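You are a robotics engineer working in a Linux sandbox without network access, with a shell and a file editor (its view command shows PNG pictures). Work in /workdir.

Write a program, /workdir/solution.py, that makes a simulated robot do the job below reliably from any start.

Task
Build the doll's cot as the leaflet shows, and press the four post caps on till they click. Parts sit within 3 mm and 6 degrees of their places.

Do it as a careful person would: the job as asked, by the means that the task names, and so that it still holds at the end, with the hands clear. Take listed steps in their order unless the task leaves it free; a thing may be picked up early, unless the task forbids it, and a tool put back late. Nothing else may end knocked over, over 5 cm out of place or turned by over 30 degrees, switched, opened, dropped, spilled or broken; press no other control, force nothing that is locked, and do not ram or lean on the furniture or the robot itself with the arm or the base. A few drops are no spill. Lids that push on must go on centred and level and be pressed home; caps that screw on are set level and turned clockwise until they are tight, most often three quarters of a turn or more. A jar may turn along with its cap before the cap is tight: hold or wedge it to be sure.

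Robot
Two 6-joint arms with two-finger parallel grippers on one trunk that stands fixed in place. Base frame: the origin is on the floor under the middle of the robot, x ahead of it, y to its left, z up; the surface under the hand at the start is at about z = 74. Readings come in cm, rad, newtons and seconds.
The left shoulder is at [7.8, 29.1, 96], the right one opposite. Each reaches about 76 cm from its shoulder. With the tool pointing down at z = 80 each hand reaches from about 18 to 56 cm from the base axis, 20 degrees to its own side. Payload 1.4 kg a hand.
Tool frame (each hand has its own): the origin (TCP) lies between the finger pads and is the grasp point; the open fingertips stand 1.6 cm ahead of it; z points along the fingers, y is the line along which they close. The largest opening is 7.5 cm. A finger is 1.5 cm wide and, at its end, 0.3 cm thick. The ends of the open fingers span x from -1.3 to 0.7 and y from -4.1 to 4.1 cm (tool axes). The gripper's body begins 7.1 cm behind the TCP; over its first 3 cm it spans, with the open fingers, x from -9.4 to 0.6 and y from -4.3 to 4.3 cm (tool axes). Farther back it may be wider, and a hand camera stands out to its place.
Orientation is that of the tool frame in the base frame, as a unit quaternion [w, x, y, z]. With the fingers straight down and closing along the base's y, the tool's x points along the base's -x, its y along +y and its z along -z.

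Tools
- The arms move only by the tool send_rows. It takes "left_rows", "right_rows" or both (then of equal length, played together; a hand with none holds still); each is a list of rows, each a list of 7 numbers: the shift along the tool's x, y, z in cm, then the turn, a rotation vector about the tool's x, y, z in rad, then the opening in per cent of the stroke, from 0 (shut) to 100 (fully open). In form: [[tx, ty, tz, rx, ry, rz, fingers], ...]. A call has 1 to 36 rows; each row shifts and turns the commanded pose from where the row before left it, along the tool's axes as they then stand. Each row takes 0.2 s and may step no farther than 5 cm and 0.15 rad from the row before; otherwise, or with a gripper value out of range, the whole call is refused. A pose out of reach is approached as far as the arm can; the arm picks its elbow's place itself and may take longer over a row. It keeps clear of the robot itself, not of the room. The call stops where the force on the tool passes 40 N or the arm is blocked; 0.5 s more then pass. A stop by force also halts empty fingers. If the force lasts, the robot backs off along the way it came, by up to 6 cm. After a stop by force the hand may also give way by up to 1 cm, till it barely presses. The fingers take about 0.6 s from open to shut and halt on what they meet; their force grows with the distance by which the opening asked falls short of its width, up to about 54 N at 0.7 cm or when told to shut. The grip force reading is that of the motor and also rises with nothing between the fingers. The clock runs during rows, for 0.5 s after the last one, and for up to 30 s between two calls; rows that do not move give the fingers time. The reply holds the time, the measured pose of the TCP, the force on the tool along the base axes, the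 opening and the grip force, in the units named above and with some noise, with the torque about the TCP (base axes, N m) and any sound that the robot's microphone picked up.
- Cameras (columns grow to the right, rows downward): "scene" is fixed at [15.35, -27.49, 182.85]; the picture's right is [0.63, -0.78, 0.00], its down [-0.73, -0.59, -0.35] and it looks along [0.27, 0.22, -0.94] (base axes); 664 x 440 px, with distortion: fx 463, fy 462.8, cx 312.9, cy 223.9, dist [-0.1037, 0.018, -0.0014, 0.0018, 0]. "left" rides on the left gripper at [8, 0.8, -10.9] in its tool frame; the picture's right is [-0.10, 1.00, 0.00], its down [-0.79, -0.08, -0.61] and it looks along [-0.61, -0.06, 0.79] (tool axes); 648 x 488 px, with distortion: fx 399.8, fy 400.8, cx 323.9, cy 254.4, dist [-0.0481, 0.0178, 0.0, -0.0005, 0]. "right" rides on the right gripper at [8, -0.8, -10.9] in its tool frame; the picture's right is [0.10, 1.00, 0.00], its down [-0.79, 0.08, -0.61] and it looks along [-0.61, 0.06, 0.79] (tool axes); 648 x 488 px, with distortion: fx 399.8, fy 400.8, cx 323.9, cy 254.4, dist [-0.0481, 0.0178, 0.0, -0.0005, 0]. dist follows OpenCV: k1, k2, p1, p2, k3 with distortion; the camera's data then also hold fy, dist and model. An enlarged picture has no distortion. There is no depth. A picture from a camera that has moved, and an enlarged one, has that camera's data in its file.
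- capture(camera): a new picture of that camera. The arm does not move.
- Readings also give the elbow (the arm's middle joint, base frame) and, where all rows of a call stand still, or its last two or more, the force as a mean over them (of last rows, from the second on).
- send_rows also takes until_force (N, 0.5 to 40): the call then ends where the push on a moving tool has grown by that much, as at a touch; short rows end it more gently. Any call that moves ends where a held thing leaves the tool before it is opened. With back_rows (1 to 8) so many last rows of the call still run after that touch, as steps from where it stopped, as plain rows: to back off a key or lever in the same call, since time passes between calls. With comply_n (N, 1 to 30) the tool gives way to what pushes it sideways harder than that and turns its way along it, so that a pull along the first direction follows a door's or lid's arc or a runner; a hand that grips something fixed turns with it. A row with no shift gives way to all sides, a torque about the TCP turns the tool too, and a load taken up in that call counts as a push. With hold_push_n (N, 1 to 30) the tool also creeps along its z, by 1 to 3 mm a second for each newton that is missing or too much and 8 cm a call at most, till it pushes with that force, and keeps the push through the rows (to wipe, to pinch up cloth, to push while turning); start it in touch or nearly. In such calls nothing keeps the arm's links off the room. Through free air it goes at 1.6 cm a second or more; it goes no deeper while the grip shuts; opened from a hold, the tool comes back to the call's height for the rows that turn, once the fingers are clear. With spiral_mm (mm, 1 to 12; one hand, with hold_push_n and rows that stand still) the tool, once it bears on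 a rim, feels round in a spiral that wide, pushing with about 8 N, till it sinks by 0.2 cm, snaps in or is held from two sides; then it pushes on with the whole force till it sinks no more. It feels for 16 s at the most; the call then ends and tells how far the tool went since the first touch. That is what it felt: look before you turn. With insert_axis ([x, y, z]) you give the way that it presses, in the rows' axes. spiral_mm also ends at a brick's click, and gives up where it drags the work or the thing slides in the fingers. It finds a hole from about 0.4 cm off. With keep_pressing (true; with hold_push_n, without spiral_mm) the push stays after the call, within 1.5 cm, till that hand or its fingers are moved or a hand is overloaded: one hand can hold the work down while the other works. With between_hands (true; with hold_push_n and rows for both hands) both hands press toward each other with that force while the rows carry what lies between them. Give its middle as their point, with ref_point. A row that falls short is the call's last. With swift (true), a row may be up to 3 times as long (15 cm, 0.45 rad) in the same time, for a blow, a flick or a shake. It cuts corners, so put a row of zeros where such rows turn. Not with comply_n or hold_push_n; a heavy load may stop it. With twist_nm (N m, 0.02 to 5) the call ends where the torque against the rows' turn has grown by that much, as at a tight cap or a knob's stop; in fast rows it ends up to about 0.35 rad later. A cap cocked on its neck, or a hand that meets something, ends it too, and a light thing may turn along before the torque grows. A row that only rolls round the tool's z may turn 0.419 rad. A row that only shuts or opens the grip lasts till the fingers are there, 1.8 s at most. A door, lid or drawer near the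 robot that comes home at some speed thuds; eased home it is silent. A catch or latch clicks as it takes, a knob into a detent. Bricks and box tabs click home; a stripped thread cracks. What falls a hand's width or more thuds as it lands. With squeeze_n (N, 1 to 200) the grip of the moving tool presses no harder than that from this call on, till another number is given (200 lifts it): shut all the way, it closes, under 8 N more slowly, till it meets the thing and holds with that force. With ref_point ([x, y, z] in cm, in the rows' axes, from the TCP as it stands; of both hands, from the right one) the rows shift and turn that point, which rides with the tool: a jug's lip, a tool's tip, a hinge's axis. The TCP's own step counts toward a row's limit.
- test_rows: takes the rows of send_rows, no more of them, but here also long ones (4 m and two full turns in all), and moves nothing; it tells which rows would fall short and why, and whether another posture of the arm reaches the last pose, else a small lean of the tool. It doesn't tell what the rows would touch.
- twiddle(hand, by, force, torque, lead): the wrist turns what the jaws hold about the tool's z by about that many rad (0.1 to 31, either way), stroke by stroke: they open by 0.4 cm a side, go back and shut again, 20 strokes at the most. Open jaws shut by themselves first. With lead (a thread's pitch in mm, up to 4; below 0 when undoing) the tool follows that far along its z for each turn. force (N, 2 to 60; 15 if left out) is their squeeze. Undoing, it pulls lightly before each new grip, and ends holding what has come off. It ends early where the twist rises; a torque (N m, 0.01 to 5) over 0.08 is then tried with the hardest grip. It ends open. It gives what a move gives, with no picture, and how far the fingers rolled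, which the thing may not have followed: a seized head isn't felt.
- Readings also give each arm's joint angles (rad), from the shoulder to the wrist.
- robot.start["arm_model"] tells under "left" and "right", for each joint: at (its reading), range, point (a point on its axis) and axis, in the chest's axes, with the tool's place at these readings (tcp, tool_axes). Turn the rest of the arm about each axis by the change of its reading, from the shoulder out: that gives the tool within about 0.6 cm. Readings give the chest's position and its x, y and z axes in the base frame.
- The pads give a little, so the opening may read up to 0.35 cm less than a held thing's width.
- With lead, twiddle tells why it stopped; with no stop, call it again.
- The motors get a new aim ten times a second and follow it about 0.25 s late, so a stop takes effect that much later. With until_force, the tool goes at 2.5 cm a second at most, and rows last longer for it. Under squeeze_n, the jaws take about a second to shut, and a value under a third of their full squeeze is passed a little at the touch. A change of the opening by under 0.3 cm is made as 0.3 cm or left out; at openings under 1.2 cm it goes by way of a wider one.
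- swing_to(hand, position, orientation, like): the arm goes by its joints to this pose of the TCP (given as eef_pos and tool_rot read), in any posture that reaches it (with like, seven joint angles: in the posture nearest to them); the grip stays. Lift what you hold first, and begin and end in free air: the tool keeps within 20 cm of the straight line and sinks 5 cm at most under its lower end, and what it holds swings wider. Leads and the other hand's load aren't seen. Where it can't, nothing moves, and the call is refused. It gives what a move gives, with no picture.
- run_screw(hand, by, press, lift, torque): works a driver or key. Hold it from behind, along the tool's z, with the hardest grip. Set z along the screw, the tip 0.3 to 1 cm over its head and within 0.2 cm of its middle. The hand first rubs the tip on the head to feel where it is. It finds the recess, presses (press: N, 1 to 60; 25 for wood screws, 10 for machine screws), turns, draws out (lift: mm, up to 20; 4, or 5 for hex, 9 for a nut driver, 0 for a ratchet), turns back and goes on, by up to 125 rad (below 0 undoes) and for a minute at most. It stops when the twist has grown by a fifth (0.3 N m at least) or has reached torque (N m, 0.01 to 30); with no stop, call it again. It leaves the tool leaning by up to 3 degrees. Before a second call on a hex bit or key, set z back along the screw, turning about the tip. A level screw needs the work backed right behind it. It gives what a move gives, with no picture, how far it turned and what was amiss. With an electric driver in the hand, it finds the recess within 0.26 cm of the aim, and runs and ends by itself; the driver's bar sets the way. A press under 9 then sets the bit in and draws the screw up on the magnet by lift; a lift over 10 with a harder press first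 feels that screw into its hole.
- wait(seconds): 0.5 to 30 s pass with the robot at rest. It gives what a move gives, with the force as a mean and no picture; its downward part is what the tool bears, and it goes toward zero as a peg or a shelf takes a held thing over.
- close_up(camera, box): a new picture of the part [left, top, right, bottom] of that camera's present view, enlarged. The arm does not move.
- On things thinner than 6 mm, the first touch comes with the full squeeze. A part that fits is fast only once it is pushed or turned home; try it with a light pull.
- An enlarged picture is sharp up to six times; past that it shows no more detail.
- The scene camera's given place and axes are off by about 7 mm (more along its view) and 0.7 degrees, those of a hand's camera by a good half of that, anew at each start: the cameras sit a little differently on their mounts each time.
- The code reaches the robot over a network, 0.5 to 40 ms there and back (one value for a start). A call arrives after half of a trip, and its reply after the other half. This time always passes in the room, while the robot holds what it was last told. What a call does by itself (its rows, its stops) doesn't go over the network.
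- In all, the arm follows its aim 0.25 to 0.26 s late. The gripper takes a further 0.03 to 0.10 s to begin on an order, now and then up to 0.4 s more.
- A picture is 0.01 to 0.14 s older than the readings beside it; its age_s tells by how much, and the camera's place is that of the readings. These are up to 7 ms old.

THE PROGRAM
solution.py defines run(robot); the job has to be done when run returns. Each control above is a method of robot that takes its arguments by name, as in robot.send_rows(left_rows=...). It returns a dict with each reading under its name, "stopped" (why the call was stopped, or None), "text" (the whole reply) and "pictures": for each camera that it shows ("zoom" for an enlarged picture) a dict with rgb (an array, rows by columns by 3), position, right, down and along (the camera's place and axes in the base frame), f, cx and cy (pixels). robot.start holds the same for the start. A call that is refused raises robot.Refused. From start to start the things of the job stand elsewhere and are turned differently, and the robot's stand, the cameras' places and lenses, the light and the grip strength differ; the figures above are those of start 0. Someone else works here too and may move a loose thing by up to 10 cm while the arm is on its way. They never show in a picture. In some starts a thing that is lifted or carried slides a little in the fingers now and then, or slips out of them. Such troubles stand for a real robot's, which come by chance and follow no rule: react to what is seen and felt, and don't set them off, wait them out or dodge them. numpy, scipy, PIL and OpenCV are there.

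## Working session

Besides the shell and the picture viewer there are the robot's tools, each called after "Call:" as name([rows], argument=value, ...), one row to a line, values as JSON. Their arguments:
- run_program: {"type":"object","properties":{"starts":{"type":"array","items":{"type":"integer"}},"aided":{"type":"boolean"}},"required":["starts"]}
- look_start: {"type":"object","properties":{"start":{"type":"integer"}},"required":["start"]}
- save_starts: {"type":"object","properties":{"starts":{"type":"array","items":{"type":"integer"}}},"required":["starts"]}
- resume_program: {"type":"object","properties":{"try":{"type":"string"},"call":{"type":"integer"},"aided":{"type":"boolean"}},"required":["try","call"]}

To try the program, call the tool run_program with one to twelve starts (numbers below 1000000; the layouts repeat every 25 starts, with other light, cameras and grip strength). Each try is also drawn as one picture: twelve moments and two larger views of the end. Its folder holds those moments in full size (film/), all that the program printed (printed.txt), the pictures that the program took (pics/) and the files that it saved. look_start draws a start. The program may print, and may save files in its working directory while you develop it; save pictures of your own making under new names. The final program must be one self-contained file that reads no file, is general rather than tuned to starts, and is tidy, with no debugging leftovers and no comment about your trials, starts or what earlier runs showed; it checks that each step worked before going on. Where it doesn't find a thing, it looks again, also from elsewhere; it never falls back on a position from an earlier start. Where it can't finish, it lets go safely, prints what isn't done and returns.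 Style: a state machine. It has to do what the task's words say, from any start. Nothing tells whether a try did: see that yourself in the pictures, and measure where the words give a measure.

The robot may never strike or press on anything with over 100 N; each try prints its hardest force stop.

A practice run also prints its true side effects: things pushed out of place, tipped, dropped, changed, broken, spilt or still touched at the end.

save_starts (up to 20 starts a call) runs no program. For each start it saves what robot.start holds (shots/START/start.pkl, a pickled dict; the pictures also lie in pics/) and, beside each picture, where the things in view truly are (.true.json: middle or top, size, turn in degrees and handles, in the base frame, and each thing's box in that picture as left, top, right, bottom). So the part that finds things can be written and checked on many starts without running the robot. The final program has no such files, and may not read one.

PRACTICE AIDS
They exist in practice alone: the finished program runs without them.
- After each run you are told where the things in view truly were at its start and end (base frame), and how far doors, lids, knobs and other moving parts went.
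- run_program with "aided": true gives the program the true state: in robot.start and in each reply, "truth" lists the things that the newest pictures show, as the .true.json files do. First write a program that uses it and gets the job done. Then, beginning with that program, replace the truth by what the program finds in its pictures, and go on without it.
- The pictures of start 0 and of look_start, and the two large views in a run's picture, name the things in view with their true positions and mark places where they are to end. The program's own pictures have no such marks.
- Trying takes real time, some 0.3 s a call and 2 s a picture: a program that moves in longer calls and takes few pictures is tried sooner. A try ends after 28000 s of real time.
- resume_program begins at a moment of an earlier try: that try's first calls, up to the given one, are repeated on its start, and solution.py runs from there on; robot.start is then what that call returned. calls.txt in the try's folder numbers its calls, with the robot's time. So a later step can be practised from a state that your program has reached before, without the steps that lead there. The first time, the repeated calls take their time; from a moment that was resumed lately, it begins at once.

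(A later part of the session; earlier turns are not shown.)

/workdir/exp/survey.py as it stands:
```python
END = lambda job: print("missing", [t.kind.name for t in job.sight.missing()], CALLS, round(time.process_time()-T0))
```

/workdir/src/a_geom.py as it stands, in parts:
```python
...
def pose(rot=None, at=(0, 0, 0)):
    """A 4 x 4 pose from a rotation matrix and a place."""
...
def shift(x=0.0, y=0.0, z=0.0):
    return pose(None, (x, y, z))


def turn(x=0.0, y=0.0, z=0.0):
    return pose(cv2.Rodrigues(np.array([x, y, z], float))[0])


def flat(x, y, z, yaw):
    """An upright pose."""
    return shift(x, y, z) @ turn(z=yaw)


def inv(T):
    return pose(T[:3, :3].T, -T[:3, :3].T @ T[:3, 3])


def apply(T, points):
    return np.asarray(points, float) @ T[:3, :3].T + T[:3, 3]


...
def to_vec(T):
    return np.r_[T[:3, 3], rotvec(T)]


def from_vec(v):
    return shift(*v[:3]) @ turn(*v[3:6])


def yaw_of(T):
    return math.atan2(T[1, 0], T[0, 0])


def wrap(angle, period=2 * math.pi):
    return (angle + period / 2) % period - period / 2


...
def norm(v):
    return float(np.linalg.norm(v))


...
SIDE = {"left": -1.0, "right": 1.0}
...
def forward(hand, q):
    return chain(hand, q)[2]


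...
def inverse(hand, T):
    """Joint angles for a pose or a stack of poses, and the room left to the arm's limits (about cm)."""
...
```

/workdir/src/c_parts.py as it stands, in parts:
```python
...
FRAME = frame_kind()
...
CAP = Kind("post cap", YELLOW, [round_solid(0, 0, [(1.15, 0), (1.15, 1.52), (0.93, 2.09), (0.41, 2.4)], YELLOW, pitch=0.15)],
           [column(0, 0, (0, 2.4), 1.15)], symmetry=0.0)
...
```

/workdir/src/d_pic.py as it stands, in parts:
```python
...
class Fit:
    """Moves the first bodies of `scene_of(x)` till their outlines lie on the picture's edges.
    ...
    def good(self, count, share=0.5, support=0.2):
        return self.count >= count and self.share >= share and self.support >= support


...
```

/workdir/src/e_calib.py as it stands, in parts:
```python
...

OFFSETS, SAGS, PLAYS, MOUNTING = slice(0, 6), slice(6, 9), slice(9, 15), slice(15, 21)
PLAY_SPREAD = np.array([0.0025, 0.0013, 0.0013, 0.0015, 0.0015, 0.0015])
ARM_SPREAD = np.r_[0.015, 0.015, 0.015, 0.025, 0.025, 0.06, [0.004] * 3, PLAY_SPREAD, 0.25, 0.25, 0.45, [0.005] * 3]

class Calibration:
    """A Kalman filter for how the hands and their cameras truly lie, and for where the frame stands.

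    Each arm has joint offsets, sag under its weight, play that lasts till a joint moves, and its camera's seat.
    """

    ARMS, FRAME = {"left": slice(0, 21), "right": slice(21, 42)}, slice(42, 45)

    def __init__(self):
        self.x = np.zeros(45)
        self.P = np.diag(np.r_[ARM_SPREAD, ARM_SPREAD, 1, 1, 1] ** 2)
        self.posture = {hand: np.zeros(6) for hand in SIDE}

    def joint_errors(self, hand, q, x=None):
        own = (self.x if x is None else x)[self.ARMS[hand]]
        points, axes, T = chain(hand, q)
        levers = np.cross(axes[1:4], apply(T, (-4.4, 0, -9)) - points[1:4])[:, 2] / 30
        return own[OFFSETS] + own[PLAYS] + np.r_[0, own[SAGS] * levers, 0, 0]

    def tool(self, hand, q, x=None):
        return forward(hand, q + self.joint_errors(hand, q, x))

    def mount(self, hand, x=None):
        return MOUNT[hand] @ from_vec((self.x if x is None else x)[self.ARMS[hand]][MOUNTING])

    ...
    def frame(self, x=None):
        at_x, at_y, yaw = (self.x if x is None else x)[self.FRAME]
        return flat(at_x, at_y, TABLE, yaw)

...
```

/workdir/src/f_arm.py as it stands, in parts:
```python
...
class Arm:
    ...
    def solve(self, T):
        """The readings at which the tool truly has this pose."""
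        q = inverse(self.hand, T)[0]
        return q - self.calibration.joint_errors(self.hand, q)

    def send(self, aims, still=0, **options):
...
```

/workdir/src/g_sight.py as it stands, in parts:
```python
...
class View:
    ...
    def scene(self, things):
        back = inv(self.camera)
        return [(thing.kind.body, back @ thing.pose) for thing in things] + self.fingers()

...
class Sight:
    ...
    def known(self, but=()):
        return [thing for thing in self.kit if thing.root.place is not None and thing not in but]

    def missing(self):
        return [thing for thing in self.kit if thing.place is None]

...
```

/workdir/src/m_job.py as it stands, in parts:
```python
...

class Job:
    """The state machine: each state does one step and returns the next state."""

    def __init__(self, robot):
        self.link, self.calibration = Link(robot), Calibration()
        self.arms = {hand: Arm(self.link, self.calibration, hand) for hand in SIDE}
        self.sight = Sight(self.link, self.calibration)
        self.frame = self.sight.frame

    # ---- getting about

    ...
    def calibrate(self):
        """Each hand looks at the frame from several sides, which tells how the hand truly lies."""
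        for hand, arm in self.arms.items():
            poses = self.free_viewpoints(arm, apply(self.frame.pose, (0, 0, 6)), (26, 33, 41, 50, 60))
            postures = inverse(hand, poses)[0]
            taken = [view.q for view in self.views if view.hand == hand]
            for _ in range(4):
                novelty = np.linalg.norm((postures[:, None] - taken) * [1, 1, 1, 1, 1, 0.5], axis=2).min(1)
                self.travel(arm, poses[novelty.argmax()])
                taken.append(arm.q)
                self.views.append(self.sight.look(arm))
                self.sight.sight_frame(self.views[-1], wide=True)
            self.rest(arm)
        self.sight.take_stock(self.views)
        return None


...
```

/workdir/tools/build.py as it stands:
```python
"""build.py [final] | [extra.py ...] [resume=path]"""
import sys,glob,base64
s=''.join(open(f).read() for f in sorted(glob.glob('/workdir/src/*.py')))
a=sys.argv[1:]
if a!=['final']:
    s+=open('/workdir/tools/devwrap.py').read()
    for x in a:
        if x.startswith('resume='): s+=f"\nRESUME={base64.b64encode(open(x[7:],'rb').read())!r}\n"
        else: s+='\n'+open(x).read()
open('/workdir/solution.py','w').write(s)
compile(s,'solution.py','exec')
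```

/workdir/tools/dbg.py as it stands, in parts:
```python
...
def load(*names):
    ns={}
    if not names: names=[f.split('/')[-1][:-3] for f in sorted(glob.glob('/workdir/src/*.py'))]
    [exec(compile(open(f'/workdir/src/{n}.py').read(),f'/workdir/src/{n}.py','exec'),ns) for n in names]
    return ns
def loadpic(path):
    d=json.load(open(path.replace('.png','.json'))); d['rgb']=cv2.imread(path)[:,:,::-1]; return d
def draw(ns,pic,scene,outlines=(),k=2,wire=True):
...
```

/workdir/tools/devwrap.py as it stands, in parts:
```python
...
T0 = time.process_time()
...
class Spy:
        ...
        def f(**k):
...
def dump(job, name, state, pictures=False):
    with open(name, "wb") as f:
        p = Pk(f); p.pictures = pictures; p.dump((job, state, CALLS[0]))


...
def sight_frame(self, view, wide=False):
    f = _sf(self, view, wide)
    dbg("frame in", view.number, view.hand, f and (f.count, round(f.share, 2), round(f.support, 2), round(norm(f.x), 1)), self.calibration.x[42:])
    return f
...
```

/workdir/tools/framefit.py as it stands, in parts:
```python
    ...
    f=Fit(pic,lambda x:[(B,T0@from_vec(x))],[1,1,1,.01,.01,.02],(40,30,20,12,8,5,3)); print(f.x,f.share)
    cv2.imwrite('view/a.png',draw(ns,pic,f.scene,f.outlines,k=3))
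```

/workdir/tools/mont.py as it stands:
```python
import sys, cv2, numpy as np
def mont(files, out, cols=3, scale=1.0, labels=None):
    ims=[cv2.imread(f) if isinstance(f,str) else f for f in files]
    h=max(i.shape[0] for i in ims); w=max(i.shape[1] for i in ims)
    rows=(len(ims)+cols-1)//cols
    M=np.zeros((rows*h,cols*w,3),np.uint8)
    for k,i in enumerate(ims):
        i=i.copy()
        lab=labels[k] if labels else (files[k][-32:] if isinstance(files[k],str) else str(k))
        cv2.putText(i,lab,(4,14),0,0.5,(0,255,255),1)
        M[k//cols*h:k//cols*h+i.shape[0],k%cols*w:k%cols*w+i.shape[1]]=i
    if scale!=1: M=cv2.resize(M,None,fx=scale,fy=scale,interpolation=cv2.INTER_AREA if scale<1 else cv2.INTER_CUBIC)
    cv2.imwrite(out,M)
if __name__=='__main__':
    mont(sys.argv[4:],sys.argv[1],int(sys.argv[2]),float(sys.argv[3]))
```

```bash
cd /workdir; cat >> tools/dbg.py <<'E'
import io
def loadjob(ns,path):
    u=pickle.Unpickler(open(path,'rb')); u.persistent_load=lambda k: None if k in("ROBOT","NONE") else ns[k]
    return u.load()
def truth_of(s):
    th={}
    for c in ['scene','left','right']:
        for t in json.load(open(f'/workdir/shots/{s%25}/pics/000_{c}.true.json'))['things']: th[(t['name'],tuple(t['centre']))]=t
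    return list(th.values())
def runpic(run,n):
    fs=sorted(glob.glob(f'/workdir/runs/{run}/pics/*.png')); return fs[n]
E
cat > tools/chk.py <<'E'
import sys; sys.path.insert(0,'/workdir/tools')
from dbg import *
ns=load(); globals().update(ns)
for run in sys.argv[1:]:
  for d in sorted(glob.glob(f'/workdir/runs/{run}*')):
    s=int(d.split('start')[1]); job,_,_=loadjob(ns,d+'/state_end.pk')
    tr=truth_of(s); pts=[(t,apply(t.pose,(0,0,t.kind.height/2))) for t in job.sight.known()]
    errs=[]
    for t in tr:
        c=[(norm(p-t['centre']),k) for k,p in pts if k.kind.name.split()[-1]==t['name'].split()[-1]]
        e=min(x[0] for x in c) if c else 99
        errs.append((round(e,1),t['name']))
    print(s,'missing',[t.kind.name for t in job.sight.missing()],'worst',sorted(errs)[::-1][:3],'caps',[tuple(t.pose[:2,3].round().astype(int).tolist()) for t in job.sight.known() if t.kind is CAP],'None:',open(d+'/log.txt').read().count('None'))
E
python3 tools/chk.py 013; cat runs/013_start3/log.txt; ls runs/013_start3 runs/013_start3/pics | head -30
```

```text
0 missing [] worst [(2.6, 'cot spindle'), (2.5, 'cot spindle'), (2.5, 'cot spindle')] caps [(58, -15), (55, -1), (29, 6), (26, -14)] None: 5
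1 missing [] worst [(2.1, 'cot spindle'), (2.1, 'cot spindle'), (2.1, 'cot spindle')] caps [(37, 8), (62, -17), (62, -10), (29, -21)] None: 2
2 missing [] worst [(1.3, 'headboard'), (1.3, 'footboard'), (1.0, 'post cap')] caps [(38, -16), (40, 6), (57, 11), (55, -26)] None: 2
3 missing [] worst [(1.2, 'bed slat'), (0.9, 'top rail'), (0.9, 'top rail')] caps [(42, -21), (51, -6), (42, -36), (47, -20)] None: 2
[0 p0 0s] == survey
[28 p11 5s] frame in 9 right (721, np.float64(0.92), np.float64(0.81), 0.6) [ 61.173 -23.057   1.823]
[28 p11 5s] frame in 7 right (597, np.float64(0.94), np.float64(0.84), 2.0) [ 60.826 -23.669   1.804]
[28 p11 5s] frame in 8 right (478, np.float64(0.91), np.float64(0.78), 1.4) [ 60.826 -23.578   1.807]
[28 p11 5s] frame in 11 right (272, np.float64(0.79), np.float64(0.62), 1.3) [ 60.826 -23.588   1.804]
[28 p11 5s] frame in 10 right (310, np.float64(0.91), np.float64(0.66), 2.5) [ 60.804 -23.365   1.809]
[28 p11 6s] frame in 6 right (143, np.float64(0.83), np.float64(0.7), 1.2) [ 60.743 -23.338   1.809]
[28 p11 6s] frame in 4 left (244, np.float64(0.88), np.float64(0.67), 1.2) [ 60.766 -23.517   1.806]
[28 p11 6s] frame in 2 left (513, np.float64(0.85), np.float64(0.67), 1.4) [ 60.783 -23.656   1.804]
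[28 p11 6s] frame in 3 left None [ 60.783 -23.656   1.804]
[28 p11 6s] frame in 5 left None [ 60.783 -23.656   1.804]
[28 p11 6s] frame in 1 left (109, np.float64(0.56), np.float64(0.33), 1.2) [ 60.762 -23.502   1.807]
[28 p11 18s] == calibrate
[30 p12 18s] frame in 12 left (545, np.float64(0.86), np.float64(0.33), 2.4) [ 60.8   -23.817   1.802]
[32 p13 18s] frame in 13 left (647, np.float64(0.89), np.float64(0.75), 1.9) [ 60.806 -23.906   1.801]
[34 p14 19s] frame in 14 left (646, np.float64(0.92), np.float64(0.81), 1.3) [ 60.806 -23.897   1.801]
[36 p15 19s] frame in 15 left (654, np.float64(0.86), np.float64(0.76), 1.3) [ 60.811 -23.949   1.801]
[39 p16 19s] frame in 16 right (695, np.float64(0.88), np.float64(0.26), 4.4) [ 60.981 -23.797   1.804]
[42 p17 19s] frame in 17 right (685, np.float64(0.91), np.float64(0.23), 1.9) [ 60.981 -23.811   1.804]
[44 p18 19s] frame in 18 right (659, np.float64(0.92), np.float64(0.81), 4.1) [ 60.962 -23.853   1.804]
[46 p19 19s] frame in 19 right (641, np.float64(0.92), np.float64(0.82), 1.9) [ 60.944 -23.874   1.804]
[47 p19 20s] end
runs/013_start3:
calls.txt
film
film.png
log.txt
pics
printed.txt
solution.py
state_0000_survey.pk
state_0028_calibrate.pk
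state_end.pk
views.pk

runs/013_start3/pics:
000_left.json
000_left.png
000_right.json
000_right.png
000_scene.json
000_scene.png
008_left.json
008_left.png
010_left.json
010_left.png
012_left.json
012_left.png
015_left.json
015_left.png
017_left.json
017_left.png
```

```bash
cd /workdir; cat >> tools/dbg.py <<'E'
def views_of(ns,d,cal):
    fs=[f for f in sorted(glob.glob(d+'/pics/*.png'),key=lambda f:int(f.split('/')[-1].split('_')[0])) if not f.split('/')[-1].startswith('000')]
    V=pickle.load(open(d+'/views.pk','rb'))
    def get(n):
        v=[v for v in V if v['pic']==n][0]
        w=ns['View'](cal,v['hand'],v['q'],v['opening'],ns['Picture'](loadpic(fs[n-1]),v['grey'])); w.truth=v['truth']; w.number=n; return w
    return get
E
cat > /tmp/t4.py <<'E'
import sys; sys.path.insert(0,'/workdir/tools')
from dbg import *
ns=load(); globals().update(ns)
d='runs/013_start0'; job,_,_=loadjob(ns,d+'/state_end.pk'); get=views_of(ns,d,job.calibration)
print(open(d+'/log.txt').read().replace('np.float64',''))
for h in SIDE: print(job.calibration.x[job.calibration.ARMS[h]], job.arms[h].friction)
for t in job.sight.known(): print(t.kind.name,t.pose[:3,3].round(1),end='; ')
mont([draw(ns,v.picture,v.scene(job.sight.known()),k=1) for v in map(get,(1,3,12,13,14,17))],'view/a.png',3)
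E
python3 /tmp/t4.py
```

```text
[0 p0 0s] == survey
[28 p11 5s] frame in 9 right (611, (0.96), (0.88), 1.1) [ 44.43  -11.613   1.515]
[28 p11 5s] frame in 7 right (694, (0.93), (0.87), 2.0) [ 44.247 -11.803   1.501]
[28 p11 5s] frame in 8 right (475, (0.91), (0.68), 1.8) [ 44.225 -11.806   1.501]
[28 p11 5s] frame in 10 right (359, (0.91), (0.77), 1.3) [ 44.14  -11.756   1.503]
[28 p11 5s] frame in 6 right (515, (0.94), (0.68), 1.9) [ 44.06  -11.787   1.501]
[28 p11 5s] frame in 11 right None [ 44.06  -11.787   1.501]
[28 p11 5s] frame in 2 left (545, (0.89), (0.64), 2.8) [ 43.878 -11.441   1.511]
[28 p11 6s] frame in 1 left (196, (0.9), (0.69), 3.3) [ 43.592 -10.875   1.526]
[28 p11 6s] frame in 4 left (280, (0.88), (0.72), 4.0) [ 43.4   -10.497   1.536]
[28 p11 6s] frame in 3 left (272, (0.86), (0.75), 4.2) [ 43.419 -10.543   1.535]
[28 p11 6s] frame in 5 left None [ 43.419 -10.543   1.535]
[28 p11 16s] == calibrate
[31 p12 21s] frame in 12 left None [ 43.419 -10.543   1.535]
[33 p13 21s] frame in 13 left (621, (0.89), (0.58), 5.4) [ 43.474 -10.72    1.532]
[35 p14 25s] frame in 14 left None [ 43.474 -10.72    1.532]
[37 p15 25s] frame in 15 left (656, (0.91), (0.84), 5.4) [ 43.457 -10.726   1.532]
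[41 p16 26s] frame in 16 right (605, (0.87), (0.48), 4.3) [ 43.588 -10.589   1.535]
[44 p17 29s] frame in 17 right None [ 43.588 -10.589   1.535]
[46 p18 29s] frame in 18 right (648, (0.91), (0.81), 3.8) [ 43.572 -10.594   1.535]
[48 p19 30s] frame in 19 right (598, (0.82), (0.46), 1.6) [ 43.574 -10.594   1.535]
[49 p19 30s] end

[-0.032  0.     0.014  0.071 -0.037  0.052 -0.006 -0.003 -0.003  0.003  0.002  0.002  0.002 -0.003 -0.001  0.144  0.04  -0.272 -0.013  0.012  0.005] [0.005 0.008 0.009 0.007 0.008 0.007]
[ 0.027 -0.018  0.011  0.007  0.023 -0.018 -0.006 -0.004 -0.005 -0.003  0.     0.001  0.001  0.     0.001  0.143  0.089 -0.347  0.001 -0.001 -0.002] [0.004 0.011 0.01  0.009 0.009 0.01 ]
frame [ 43.6 -10.6  74. ]; leaflet [ 67.5 -13.   74.2]; top rail [ 42.6 -44.1  74. ]; top rail [ 37.4 -39.5  73.9]; slat [ 68.9 -45.2  74. ]; slat [ 54.7 -31.4  74. ]; slat [ 29.6 -31.3  73.9]; post cap [ 58.5 -14.5  74. ]; post cap [55.4 -1.  74. ]; post cap [29.2  6.  74. ]; post cap [ 26.1 -14.1  74. ]; spindle stand [31.7 19.7 73.8]; board rack [58.3 21.  74. ]; spindle [35.6 25.7 75.1]; spindle [34.6 21.3 75.1]; spindle [33.7 16.9 75.1]; spindle [32.7 12.5 75.1]; spindle [30.8 26.8 75.1]; spindle [29.8 22.4 75.2]; spindle [28.8 18.  75.2]; spindle [27.8 13.6 75.2]; headboard [56.1 24.1 74.9]; footboard [60.6 17.9 74.8]; 
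```

View /workdir/view/a.png

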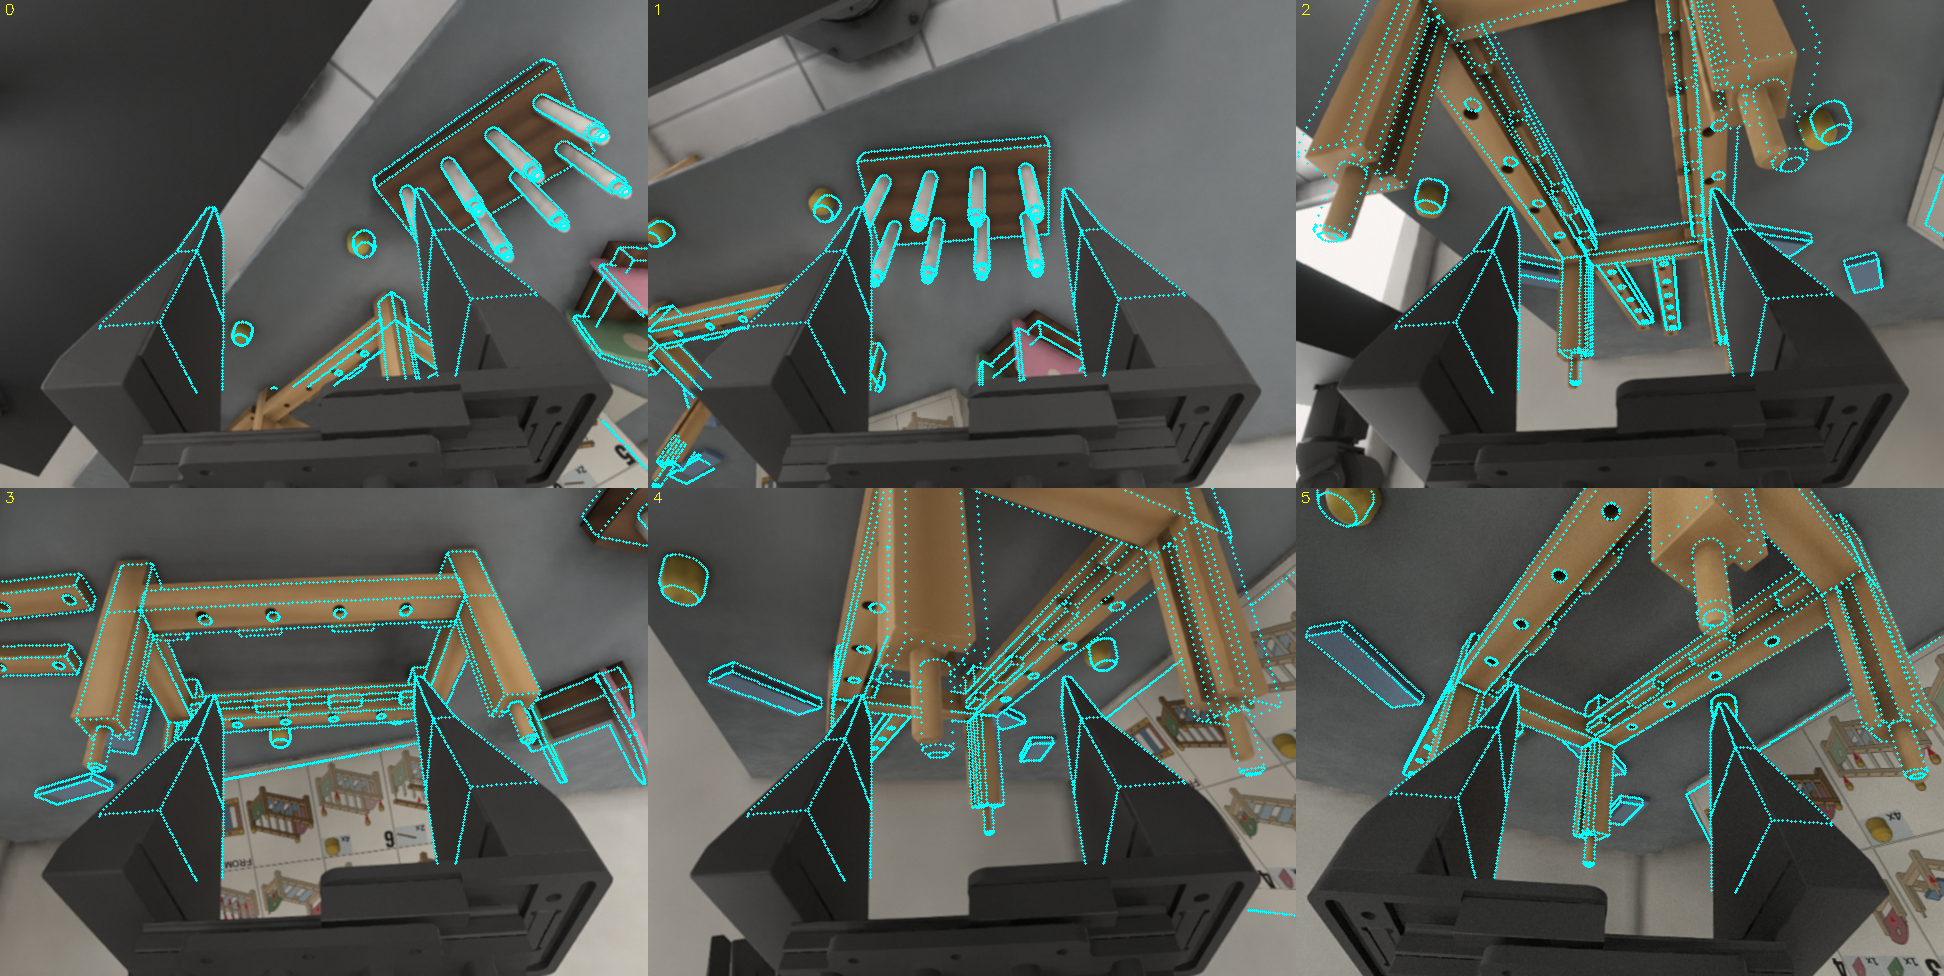

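```bash
cd /workdir; cat > tools/batch.py <<'E'
import sys; sys.path.insert(0,'/workdir/tools')
from dbg import *
from scipy.optimize import least_squares
ns=load(); globals().update(ns)
def obs(d):
    s=int(d.split('start')[1]); job,_,_=loadjob(ns,d+'/state_end.pk'); cal=job.calibration; get=views_of(ns,d,cal)
    tr=[t for t in truth_of(s) if t['name']=='cot frame'][0]
    F=flat(*tr['centre'][:2],74,np.radians(tr['yaw']))
    if abs(wrap(yaw_of(F)-yaw_of(job.frame.pose)))>1.5: F=F@turn(z=math.pi)
    out=[]
    for v in pickle.load(open(d+'/views.pk','rb')):
        w=get(v['pic']); sc=w.scene([job.frame]+job.sight.known(but=[job.frame])); T0=sc[0][1]
        f=Fit(w.picture,lambda x:[(FRAME.body,T0@from_vec(x))]+sc[1:],[2,2,2,.1,.1,.1],(25,16,10,6,3,2,2))
        if f.good(200,.7,.3): out.append((w.hand,v['pic'],w.q,T0@from_vec(f.x),f.share,f.info))
    return F,out,cal
if __name__=='__main__':
  for d in sys.argv[1:]:
    F,out,cal=obs(d); pickle.dump((F,out,cal.x),open('/tmp/obs_'+d.split('/')[-1]+'.pk','wb'))
    for h,n,q,T,sh,info in out:
        tool=F@inv(T)@inv(cal.mount(h)); print(h,n,round(sh,2),np.degrees(q).round(0),np.degrees(inverse(h,tool)[0]-q).round(2))
E
python3 tools/batch.py runs/013_start0 runs/013_start3
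```

```text
left 1 0.89 [ 51.  -6. 106.  81.  90.   0.] [-3.31  3.17 -1.38  3.71 -1.07  1.01]
left 2 0.93 [34. -7. 94. 75. 90. -0.] [-2.23  3.09 -1.77  4.07 -1.85  1.34]
left 3 0.86 [ 17.  -6. 105.  80.  90.  -0.] [-2.48  3.81 -2.58  3.37 -1.89  1.13]
left 4 0.91 [ 0. -7. 94. 75. 90. -0.] [-0.77  3.6  -3.12  4.53 -2.06  2.91]
right 6 0.96 [ 51.  -6. 106.  81.  90.  -0.] [-0.21  0.51 -0.09  0.14  1.83 -1.6 ]
right 7 0.93 [32. -7. 95. 75. 90.  0.] [ 0.38  0.65 -0.33  0.29  1.39 -1.48]
right 8 0.91 [ 11.  -6. 106.  80.  90.  -0.] [ 0.67  0.76 -0.75  0.19  1.47 -0.99]
right 9 0.96 [-6. -7. 95. 75. 90.  0.] [ 0.84  0.61 -0.29  0.1   1.23 -0.79]
right 10 0.91 [-23.  -6. 106.  80.  90.  -0.] [ 1.06  0.6  -0.5   0.05  0.99 -0.69]
left 12 0.88 [ 39.  53.  45.  65.  71. -63.] [ -1.9    7.01 -11.87  11.    -0.52   1.69]
left 13 0.91 [ 63.  45.  51.  71. 112.  61.] [-2.6   2.48 -1.75  4.13 -1.88  1.13]
left 14 0.89 [ 42.  25.  99.  19.  78. -24.] [-2.15  3.33 -4.05  7.12 -2.02  1.1 ]
left 15 0.93 [ 94. -27. 111.  73. 121.  54.] [-5.04 -0.22  2.09  1.73 -3.1  -1.89]
right 16 0.88 [   5.   45.   65.   80.   56. -109.] [ 0.4   1.11 -2.    1.27  1.46 -0.9 ]
right 17 0.96 [ 40.  37.  72.  74. 111. 102.] [ 0.15  0.82 -0.83  0.65  2.   -1.24]
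right 18 0.93 [ 35.  -1. 133.  17. 103.  23.] [ 0.18  0.49 -0.07  0.18  1.29 -1.82]
right 19 0.85 [  8.   7. 122.  27.  62. -45.] [ 0.24  0.75 -0.85  0.96  1.32 -1.13]
left 2 0.89 [34. -7. 94. 75. 90.  0.] [ 1.   -1.84  0.92 -1.29  0.87  1.3 ]
left 4 0.84 [-0. -7. 94. 75. 90. -0.] [-0.44 -1.74  0.53 -1.04  0.16  0.18]
right 7 0.92 [31. -7. 94. 75. 90.  0.] [ 1.2  -0.2   0.28 -0.28  0.79  1.93]
right 8 0.91 [ 11.  -6. 106.  80.  90.   0.] [ 0.69 -0.63  0.48 -0.65  0.02  1.9 ]
right 9 0.92 [-6. -7. 94. 75. 90. -0.] [ 0.16 -0.73  0.53 -0.34 -0.28  1.23]
right 10 0.88 [-23.  -6. 106.  80.  90.   0.] [-0.23 -1.11  0.85 -0.64 -0.81  1.11]
right 11 0.83 [-40.  -7.  94.  76.  90.  -0.] [-1.01 -0.52  0.57 -0.41 -1.35  0.42]
left 12 0.9 [ 33.  49.  44.  56.  75. -24.] [ 0.31 -3.11  5.25 -4.07  0.96  0.93]
left 13 0.9 [ 57.  27.  72.  52. 106.  25.] [ 1.03 -1.78  2.76 -2.68  1.27  1.36]
left 14 0.91 [ 20.  16.  75.  64.  68. -36.] [ 0.5  -1.84  1.99 -2.16  0.77  1.  ]
left 15 0.88 [42. 39. 62. 47. 89. -2.] [ 0.53 -2.37  3.67 -3.11  0.9   0.98]
right 16 0.91 [ -3.  54.  45.  70.  70. -60.] [-0.3  -0.87  1.6  -1.2  -0.06  1.11]
right 17 0.95 [ 22.  44.  51.  75. 111.  64.] [-0.06 -0.38  0.98 -0.78  0.11  1.24]
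right 18 0.91 [  7.  22. 104.  19.  90.  -1.] [ 0.1  -0.71  0.85 -0.49  0.14  1.09]
right 19 0.92 [-21.  16.  94.  53.  60. -58.] [-0.19 -0.85  1.06 -0.67 -0.58  1.15]
```

```bash
cd /workdir; python3 tools/batch.py runs/013_start1 runs/013_start2 >/dev/null; cat > /tmp/t5.py <<'E'
import sys; sys.path.insert(0,'/workdir/tools')
from dbg import *
from scipy.optimize import least_squares
ns=load(); globals().update(ns)
for f in sorted(glob.glob('/tmp/obs_*.pk')):
  F,out,x=pickle.load(open(f,'rb')); cal=Calibration(); cal.x=x
  for hand in SIDE:
    O=[o for o in out if o[0]==hand]
    if 'start0' in f:
      for h,n,q,T,sh,info in O:
        D=inv(forward(h,q))@F@inv(T)@inv(cal.mount(h)); v=to_vec(D); print(h,n,v[:3].round(2),np.degrees(v[3:]).round(2))
    for name,sig in (('joints',np.r_[[.05]*6,[.004]*3,[1e-6]*6,[1e-6]*3]),('joints+mount',np.r_[[.05]*6,[.004]*3,[2]*3,[.1]*3,[1e-6]*3]),('+base',np.r_[[.05]*6,[.004]*3,[2]*3,[.1]*3,[2]*3])):
      def res(p):
        p=p*sig; xx=np.zeros(45); xx[cal.ARMS[hand]][:9]=p[:9]; r=[]
        for h,n,q,T,sh,info in O:
            v=to_vec(inv(inv(shift(*p[15:18])@cal.tool(h,q,xx)@from_vec(p[9:15])@cal.mount(h))@F)@T); r+=[*v[:3]/.1,*v[3:]/.003]
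        return np.r_[r,p/sig]
      s=least_squares(res,np.zeros(18)); p=s.x*sig; r=s.fun[:-18].reshape(-1,6)
      print(f[-9:-3],hand,name,len(O),'rms',np.sqrt((r**2).mean()).round(2),'J',np.degrees(p[:6]).round(1),'sag',np.degrees(p[6:9]).round(2),'M',p[9:12].round(2),np.degrees(p[12:15]).round(1),'B',p[15:].round(2))
E
python3 /tmp/t5.py
```

```text
left 1 [0.77 0.72 0.12] [ 1.14  5.47 -4.4 ]
left 2 [0.86 0.34 0.35] [ 1.24  5.38 -3.54]
left 3 [ 0.12  0.23 -0.02] [ 1.97  4.58 -3.67]
left 4 [ 0.45 -0.48  0.08] [ 1.74  5.05 -3.72]
left 12 [ 2.1  -0.54  0.07] [ 4.63  2.37 -5.42]
left 13 [-0.16  1.88  1.6 ] [-4.11  3.84 -1.79]
left 14 [2.04 0.42 0.31] [ 3.03  5.06 -4.26]
left 15 [0.98 2.03 1.01] [-3.59  4.31 -0.42]
start0 left joints 8 rms 3.95 J [-2.5  3.1 -2.1  4.1 -2.1  1.8] sag [ 0.4  -0.56 -0.82] M [-0.  0. -0.] [ 0.  0. -0.] B [ 0. -0. -0.]
start0 left joints+mount 8 rms 3.68 J [-2.5  1.7 -0.5  3.2 -1.9  0.3] sag [ 0.01 -0.58 -0.71] M [-0.54 -0.02 -0.21] [ 0.4  0.5 -1.3] B [ 0. -0. -0.]
start0 left +base 8 rms 2.38 J [-1.  -0.2 -0.7  5.4 -1.9  0.6] sag [-0.48 -0.16 -0.25] M [-0.01 -0.48 -0.86] [ 0.   0.5 -2.2] B [ 2.08  0.18 -1.36]
right 6 [-0.01 -0.73  0.1 ] [ 1.82  0.59 -1.39]
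right 7 [-0.04 -0.34  0.14] [ 1.28  0.62 -1.85]
right 8 [-0.27 -0.27 -0.05] [ 1.47  0.21 -1.66]
right 9 [-0.1  -0.04  0.16] [ 0.98  0.42 -1.59]
right 10 [-0.22  0.03 -0.  ] [ 1.    0.14 -1.75]
right 16 [ 0.19 -0.21 -0.  ] [-1.03  1.26 -1.02]
right 17 [-0.39  0.03  0.3 ] [ 0.14 -2.07 -1.62]
right 18 [ 0.1  -0.44  0.17] [ 1.31  0.05 -2.11]
right 19 [ 0.24 -0.26  0.08] [ 0.24  1.48 -0.94]
start0 right joints 9 rms 1.97 J [ 0.3  0.5 -0.9  0.4  1.3 -1.2] sag [-0.11 -0.38 -0.36] M [-0.  0. -0.] [-0. -0. -0.] B [ 0. -0. -0.]
start0 right joints+mount 9 rms 1.82 J [ 0.2  0.9 -0.8  0.4  1.4 -0.3] sag [ 0.14 -0.44 -0.44] M [-0.09 -0.02 -0.08] [-0.1 -0.3 -1.1] B [0. 0. 0.]
start0 right +base 9 rms 1.23 J [ 0.5 -0.9  0.8  0.3  1.4 -0.2] sag [-0.35 -0.21 -0.3 ] M [ 0.02  0.01 -0.3 ] [-0.  -0.2 -0.9] B [ 0.83  0.04 -0.16]
start1 left joints 6 rms 3.26 J [-0.7  3.  -3.1  4.5  1.  -2.1] sag [ 0.08 -0.04  0.08] M [-0.  0.  0.] [ 0. -0. -0.] B [ 0. -0.  0.]
start1 left joints+mount 6 rms 2.29 J [-0.8  2.1 -0.7  3.   1.1 -0.5] sag [-0.04 -0.09 -0.09] M [-0.83  0.29 -0.27] [ 0.4 -0.2  1.9] B [ 0. -0.  0.]
start1 left +base 6 rms 1.29 J [ 0.4 -0.2  0.7  3.6  1.1 -0.3] sag [-0.52  0.06  0.08] M [ 0.09 -0.05 -0.02] [-0.1 -0.2  1.1] B [1.88 0.15 0.18]
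start1 right joints 9 rms 1.99 J [-0.2  0.1 -0.8  1.   0.  -1.3] sag [-0.28 -0.29 -0.28] M [-0.  0.  0.] [-0. -0. -0.] B [0. 0. 0.]
start1 right joints+mount 9 rms 1.78 J [-0.4  0.4 -0.8  1.   0.  -0.3] sag [-0.08 -0.3  -0.34] M [-0.02  0.14 -0.03] [ 0.  -0.3 -1.2] B [0. 0. 0.]
start1 right +base 9 rms 1.38 J [-0.6 -0.9  0.2  1.1  0.1 -0.3] sag [-0.48 -0.16 -0.2 ] M [ 0.02 -0.02 -0.32] [-0.1 -0.3 -1.2] B [ 0.44  0.47 -0.34]
start2 left joints 6 rms 1.46 J [ 0.6 -2.2  1.1 -1.7  0.6  0.2] sag [-0.9  -0.1  -0.09] M [ 0.  0. -0.] [-0.  0.  0.] B [-0.  0.  0.]
start2 left joints+mount 6 rms 1.12 J [ 0.5 -1.4  1.  -2.1  0.5  0. ] sag [-0.66 -0.02  0.  ] M [ 0.19 -0.08 -0.4 ] [-0.1 -0.  -0.1] B [-0.  0. -0.]
start2 left +base 6 rms 1.0 J [ 0.2 -0.4  0.5 -2.4  0.5 -0. ] sag [-0.43 -0.05 -0.03] M [ 0.05 -0.07 -0.18] [0.  0.  0.1] B [-0.6   0.05  0.33]
start2 right joints 9 rms 2.24 J [-0.  -3.2  1.5 -2.  -1.  -1.2] sag [-1.19 -0.07 -0.1 ] M [ 0. -0. -0.] [ 0.  0. -0.] B [-0.  0. -0.]
start2 right joints+mount 9 rms 1.84 J [-0.2 -2.   1.4 -2.4 -1.  -0.3] sag [-0.8   0.1   0.07] M [ 0.41  0.04 -0.4 ] [ 0.1 -0.2 -1.1] B [-0.  0.  0.]
start2 right +base 9 rms 1.19 J [-0.6 -0.6 -0.  -2.2 -1.  -0.3] sag [-0.46 -0.03 -0.05] M [ 0.1   0.01 -0.12] [ 0.  -0.1 -1.3] B [-0.96  0.03  0.12]
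start3 left joints 6 rms 1.47 J [ 0.2 -2.7  1.2 -1.7  0.5  0.7] sag [-0.86 -0.2  -0.08] M [ 0. -0. -0.] [0. 0. 0.] B [-0.  0.  0.]
start3 left joints+mount 6 rms 1.2 J [ 0.2 -0.8  0.1 -1.6  0.5  0.2] sag [-0.41 -0.13 -0.06] M [ 0.4  -0.18 -0.44] [-0.  -0.3 -0.5] B [0. 0. 0.]
start3 left +base 6 rms 0.98 J [-0.4 -0.4  1.3 -3.2  0.5  0.1] sag [-0.34 -0.13 -0.06] M [ 0.06 -0.08 -0.29] [ 0.2 -0.2 -0.2] B [-0.89 -0.08  0.65]
start3 right joints 9 rms 1.6 J [-0.3 -1.  -0.1 -0.2 -0.5  0.9] sag [-0.51 -0.27 -0.31] M [-0.  0. -0.] [-0. -0. -0.] B [-0.  0. -0.]
start3 right joints+mount 9 rms 1.53 J [-0.5 -0.5 -0.2 -0.2 -0.5  0.2] sag [-0.33 -0.21 -0.28] M [ 0.04  0.23 -0.13] [-0.  -0.2  0.6] B [ 0.  0. -0.]
start3 right +base 9 rms 1.47 J [-0.6 -0.8  0.1 -0.1 -0.4  0.2] sag [-0.41 -0.15 -0.21] M [ 0.04  0.16 -0.3 ] [-0.1 -0.2  0.5] B [ 0.18  0.18 -0.19]
```

```bash
cd /workdir; cat > /tmp/t6.py <<'E'
import sys; sys.path.insert(0,'/workdir/tools')
from dbg import *
from scipy.optimize import least_squares
ns=load(); globals().update(ns)
def model(h,q,p,cal,mount):
    xx=np.zeros(45); xx[cal.ARMS[h]][:9]=p[:9]
    T=cal.tool(h,q,xx)
    az=SIDE[h]*q[0]
    T=shift(*p[15:18])@shift(*apply(turn(z=az),p[18:21]))@T
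    return T@from_vec(p[9:15])@mount
base=np.r_[[.05]*6,[.01]*3,[.05]*3,[.01]*3,[1e-6]*6]
variants={'J':base.copy()}
for n,sl in (('B',slice(15,18)),('A',slice(18,21)),('M',slice(9,12))):
    variants[n]=base.copy(); variants[n][sl]=2
variants['BAM']=base.copy(); variants['BAM'][9:12]=2; variants['BAM'][15:21]=2
for f in sorted(glob.glob('/tmp/obs_*.pk')):
  F,out,x=pickle.load(open(f,'rb')); cal=Calibration(); cal.x=x; mounts={h:cal.mount(h) for h in SIDE}
  for name,sig in variants.items():
      def res(u):
        r=[]; Fx=F@turn(z=u[42]*.005)
        for h,n,q,T,sh,info in out:
            p=(u[:21] if h=='left' else u[21:42])*sig
            v=to_vec(inv(T)@inv(model(h,q,p,cal,mounts[h]))@Fx)
            C=np.linalg.inv(info)*4+np.diag([.07]*3+[.002]*3)**2
            r+=list(np.linalg.solve(np.linalg.cholesky(C),v))
        return np.r_[r,u]
      s=least_squares(res,np.zeros(43)); r=s.fun[:-43].reshape(-1,6)
      for h,u in (('left',s.x[:21]),('right',s.x[21:42])):
        p=u*sig; rr=r[[o[0]==h for o in out]]
        print(f[-9:-3],h[0],name,'rms',np.sqrt((rr**2).mean()).round(2),*(['J',np.degrees(p[:6]).round(1),'sag',np.degrees(p[6:9]).round(2),'M',p[9:12].round(1),np.degrees(p[12:15]).round(1),'B',p[15:18].round(1),'A',p[18:].round(1)] if name in('B','BAM') else []))
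E
python3 /tmp/t6.py
```

```text
start0 l J rms 2.66
start0 r J rms 1.94
start0 l B rms 1.75 J [-0.9 -0.7 -0.6  4.6 -2.2  3.5] sag [-0.84 -0.6  -0.66] M [ 0.  -0.1 -0. ] [-0.1  1.   0.8] B [ 1.9  0.3 -0.2] A [-0. -0.  0.]
start0 r B rms 1.09 J [ 0.5 -1.3  0.5  0.3  1.3 -0.7] sag [-0.77 -0.52 -0.67] M [ 0.  0. -0.] [-0.  -0.1 -0.4] B [0.8 0.  0.1] A [-0.  0.  0.]
start0 l A rms 2.64
start0 r A rms 1.93
start0 l M rms 2.65
start0 r M rms 1.93
start0 l BAM rms 1.61 J [-1.   0.  -0.7  4.6 -1.9  2.6] sag [-0.55 -0.35 -0.36] M [-0.  -0.3 -0.4] [ 0.1  1.  -0.1] B [ 2.3  0.5 -0.3] A [-0.2 -0.5 -0.3]
start0 r BAM rms 0.91 J [ 0.4  0.2 -0.7  0.8  1.4 -1.1] sag [-0.09 -0.44 -0.42] M [-0.1  0.1 -0.5] [-0.  -0.2 -0. ] B [ 1.  -0.1 -0.3] A [-0.5  0.3 -0.3]
start1 l J rms 2.14
start1 r J rms 1.55
start1 l B rms 1.11 J [ 0.5 -0.7  1.5  3.4  1.  -0.9] sag [-0.72  0.48  0.45] M [ 0. -0. -0.] [-0.1 -0.   0.3] B [1.9 0.1 0.3] A [-0. -0. -0.]
start1 r B rms 1.02 J [-0.4 -1.7  0.2  0.9 -0.1 -1.2] sag [-0.91 -0.6  -0.53] M [-0.  0. -0.] [-0.  -0.1 -0.2] B [ 0.5  0.4 -0. ] A [-0.  0. -0.]
start1 l A rms 1.82
start1 r A rms 1.48
start1 l M rms 1.98
start1 r M rms 1.53
start1 l BAM rms 0.72 J [ 0.3  0.4  0.2  3.9  1.1 -1.3] sag [-0.27  0.26  0.2 ] M [-0.  -0.3 -0.2] [-0.1 -0.1  0.1] B [ 2.4  0.5 -0. ] A [-0.4 -0.7 -0. ]
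start1 r BAM rms 0.81 J [-0.6  0.1 -1.2  1.3  0.3 -1.6] sag [-0.24 -0.5  -0.49] M [-0.1  0.  -0.4] [-0.2 -0.1 -0.1] B [ 0.7  0.3 -0.3] A [-0.6  0.5 -0.3]
start2 l J rms 1.15
start2 r J rms 1.65
start2 l B rms 0.95 J [ 0.3 -0.2  0.2 -2.3  0.5  0.1] sag [-0.43 -0.17 -0.22] M [ 0. -0. -0.] [0.  0.1 0.1] B [-0.7  0.1  0.5] A [ 0. -0.  0.]
start2 r B rms 0.84 J [-0.6 -1.2  0.1 -2.2 -1.1 -1.4] sag [-0.76 -0.08 -0.11] M [ 0.  0. -0.] [-0.1 -0.  -0.2] B [-1.  -0.   0.1] A [-0.  0.  0.]
start2 l A rms 0.93
start2 r A rms 1.51
start2 l M rms 1.06
start2 r M rms 1.57
start2 l BAM rms 0.72 J [ 0.2 -0.4 -0.3 -1.5  0.6 -0.1] sag [-0.4  -0.03 -0.09] M [-0.2 -0.2 -0.7] [0. 0. 0.] B [ 0.   0.4 -0.3] A [-0.2 -0.6 -0.3]
start2 r BAM rms 0.65 J [-0.6  0.4 -1.1 -2.  -1.  -1.7] sag [-0.22 -0.09 -0.13] M [-0.1  0.1 -0.4] [-0.1 -0.  -0.1] B [-0.8 -0.1 -0.1] A [-0.5  0.3 -0.1]
start3 l J rms 1.0
start3 r J rms 1.13
start3 l B rms 0.74 J [-0.5 -0.7  1.  -3.2  0.3  0.4] sag [-0.4  -0.46 -0.2 ] M [-0. -0. -0.] [0.3 0.1 0.1] B [-1.   0.   0.7] A [-0. -0.  0.]
start3 r B rms 1.09 J [-0.6 -1.5  0.5 -0.5 -0.5  1.1] sag [-0.73 -0.3  -0.34] M [ 0.  0. -0.] [-0.  -0.  -0.4] B [0.1 0.2 0.1] A [-0.  0. -0.]
start3 l A rms 0.85
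start3 r A rms 1.03
start3 l M rms 0.68
start3 r M rms 1.11
start3 l BAM rms 0.53 J [-0.5 -1.4  0.3 -1.6  0.5  0.2] sag [-0.44 -0.26 -0.1 ] M [-0.5 -0.3 -1.3] [ 0.3 -0.1 -0. ] B [-0.1  0.4 -0.7] A [ 0.1 -0.8 -0.7]
start3 r BAM rms 0.96 J [-0.7 -0.2 -0.1 -0.6 -0.3  0.5] sag [-0.26 -0.29 -0.41] M [ 0.   0.1 -0.2] [-0.1 -0.1  0. ] B [ 0.3 -0.1  0. ] A [-0.4  0.4  0. ]
```

```bash
cd /workdir; python3 - <<'E'
s=open('src/e_calib.py').read()
s=s.replace('''OFFSETS, SAGS, PLAYS, MOUNTING = slice(0, 6), slice(6, 9), slice(9, 15), slice(15, 21)''','''OFFSETS, SAGS, PLAYS, MOUNTING, BASE, SKEW = slice(0, 6), slice(6, 9), slice(9, 15), slice(15, 21), slice(21, 24), slice(24, 27)''')
s=s.replace('''ARM_SPREAD = np.r_[0.015, 0.015, 0.015, 0.025, 0.025, 0.06, [0.004] * 3, PLAY_SPREAD, 0.25, 0.25, 0.45, [0.005] * 3]''','''ARM_SPREAD = np.r_[0.015, 0.015, 0.015, 0.05, 0.04, 0.05, [0.008] * 3, PLAY_SPREAD, 0.25, 0.25, 0.45, [0.007] * 3, 1.2, 0.7, 0.4, [0.5] * 3]''')
s=s.replace('''{"left": slice(0, 21), "right": slice(21, 42)}, slice(42, 45)''','''{"left": slice(0, 27), "right": slice(27, 54)}, slice(54, 57)''').replace("np.zeros(45)","np.zeros(57)")
s=s.replace('''        return forward(hand, q + self.joint_errors(hand, q, x))''','''        own = (self.x if x is None else x)[self.ARMS[hand]]
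        return shift(*own[BASE] + apply(turn(z=SIDE[hand] * q[0]), own[SKEW])) @ forward(hand, q + self.joint_errors(hand, q, x))''')
open('src/e_calib.py','w').write(s)
s=open('src/f_arm.py').read()
s=s.replace('''        q = inverse(self.hand, T)[0]
        return q - self.calibration.joint_errors(self.hand, q)
''','''        return self.calibration.solve(self.hand, T)[0]
''')
open('src/f_arm.py','w').write(s)
s=open('src/e_calib.py').read()
s=s.replace('''    def mount(self, hand, x=None):''','''    def solve(self, hand, T):
        """The readings at which the tool truly has this pose, and the room left to the arm's limits."""
        own, (q, _) = self.x[self.ARMS[hand]], inverse(hand, T)
        q, room = inverse(hand, shift(*-own[BASE] - apply(turn(z=SIDE[hand] * q[0]), own[SKEW])) @ T)
        return q - self.joint_errors(hand, q), room

    def mount(self, hand, x=None):''')
open('src/e_calib.py','w').write(s)
s=open('tools/devwrap.py').read()
s=s.replace("self.calibration.x[42:]","self.calibration.x[-3:]").replace("f and (f.count, round(f.share, 2), round(f.support, 2), round(norm(f.x), 1))",'f and f"{f.count} {f.share:.2f} {f.support:.2f} x={norm(f.x):.1f}"')
open('tools/devwrap.py','w').write(s)
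E
sed -i 's/for _ in range(4):\n                novelty/X/' src/m_job.py
python3 - <<'E'
s=open('/workdir/src/m_job.py').read()
s=s.replace("for _ in range(4):","for _ in range(CALIBRATION_VIEWS):").replace("\n\nclass Job:","CALIBRATION_VIEWS = 4\n\n\nclass Job:",1)
open('/workdir/src/m_job.py','w').write(s)
E
echo "CALIBRATION_VIEWS = 12" >> exp/survey.py; python3 tools/build.py exp/survey.py; grep -n "CALIBRATION_VIEWS" solution.py
```

```text
1204:CALIBRATION_VIEWS = 4
1268:            for _ in range(CALIBRATION_VIEWS):
1388:CALIBRATION_VIEWS = 12
```

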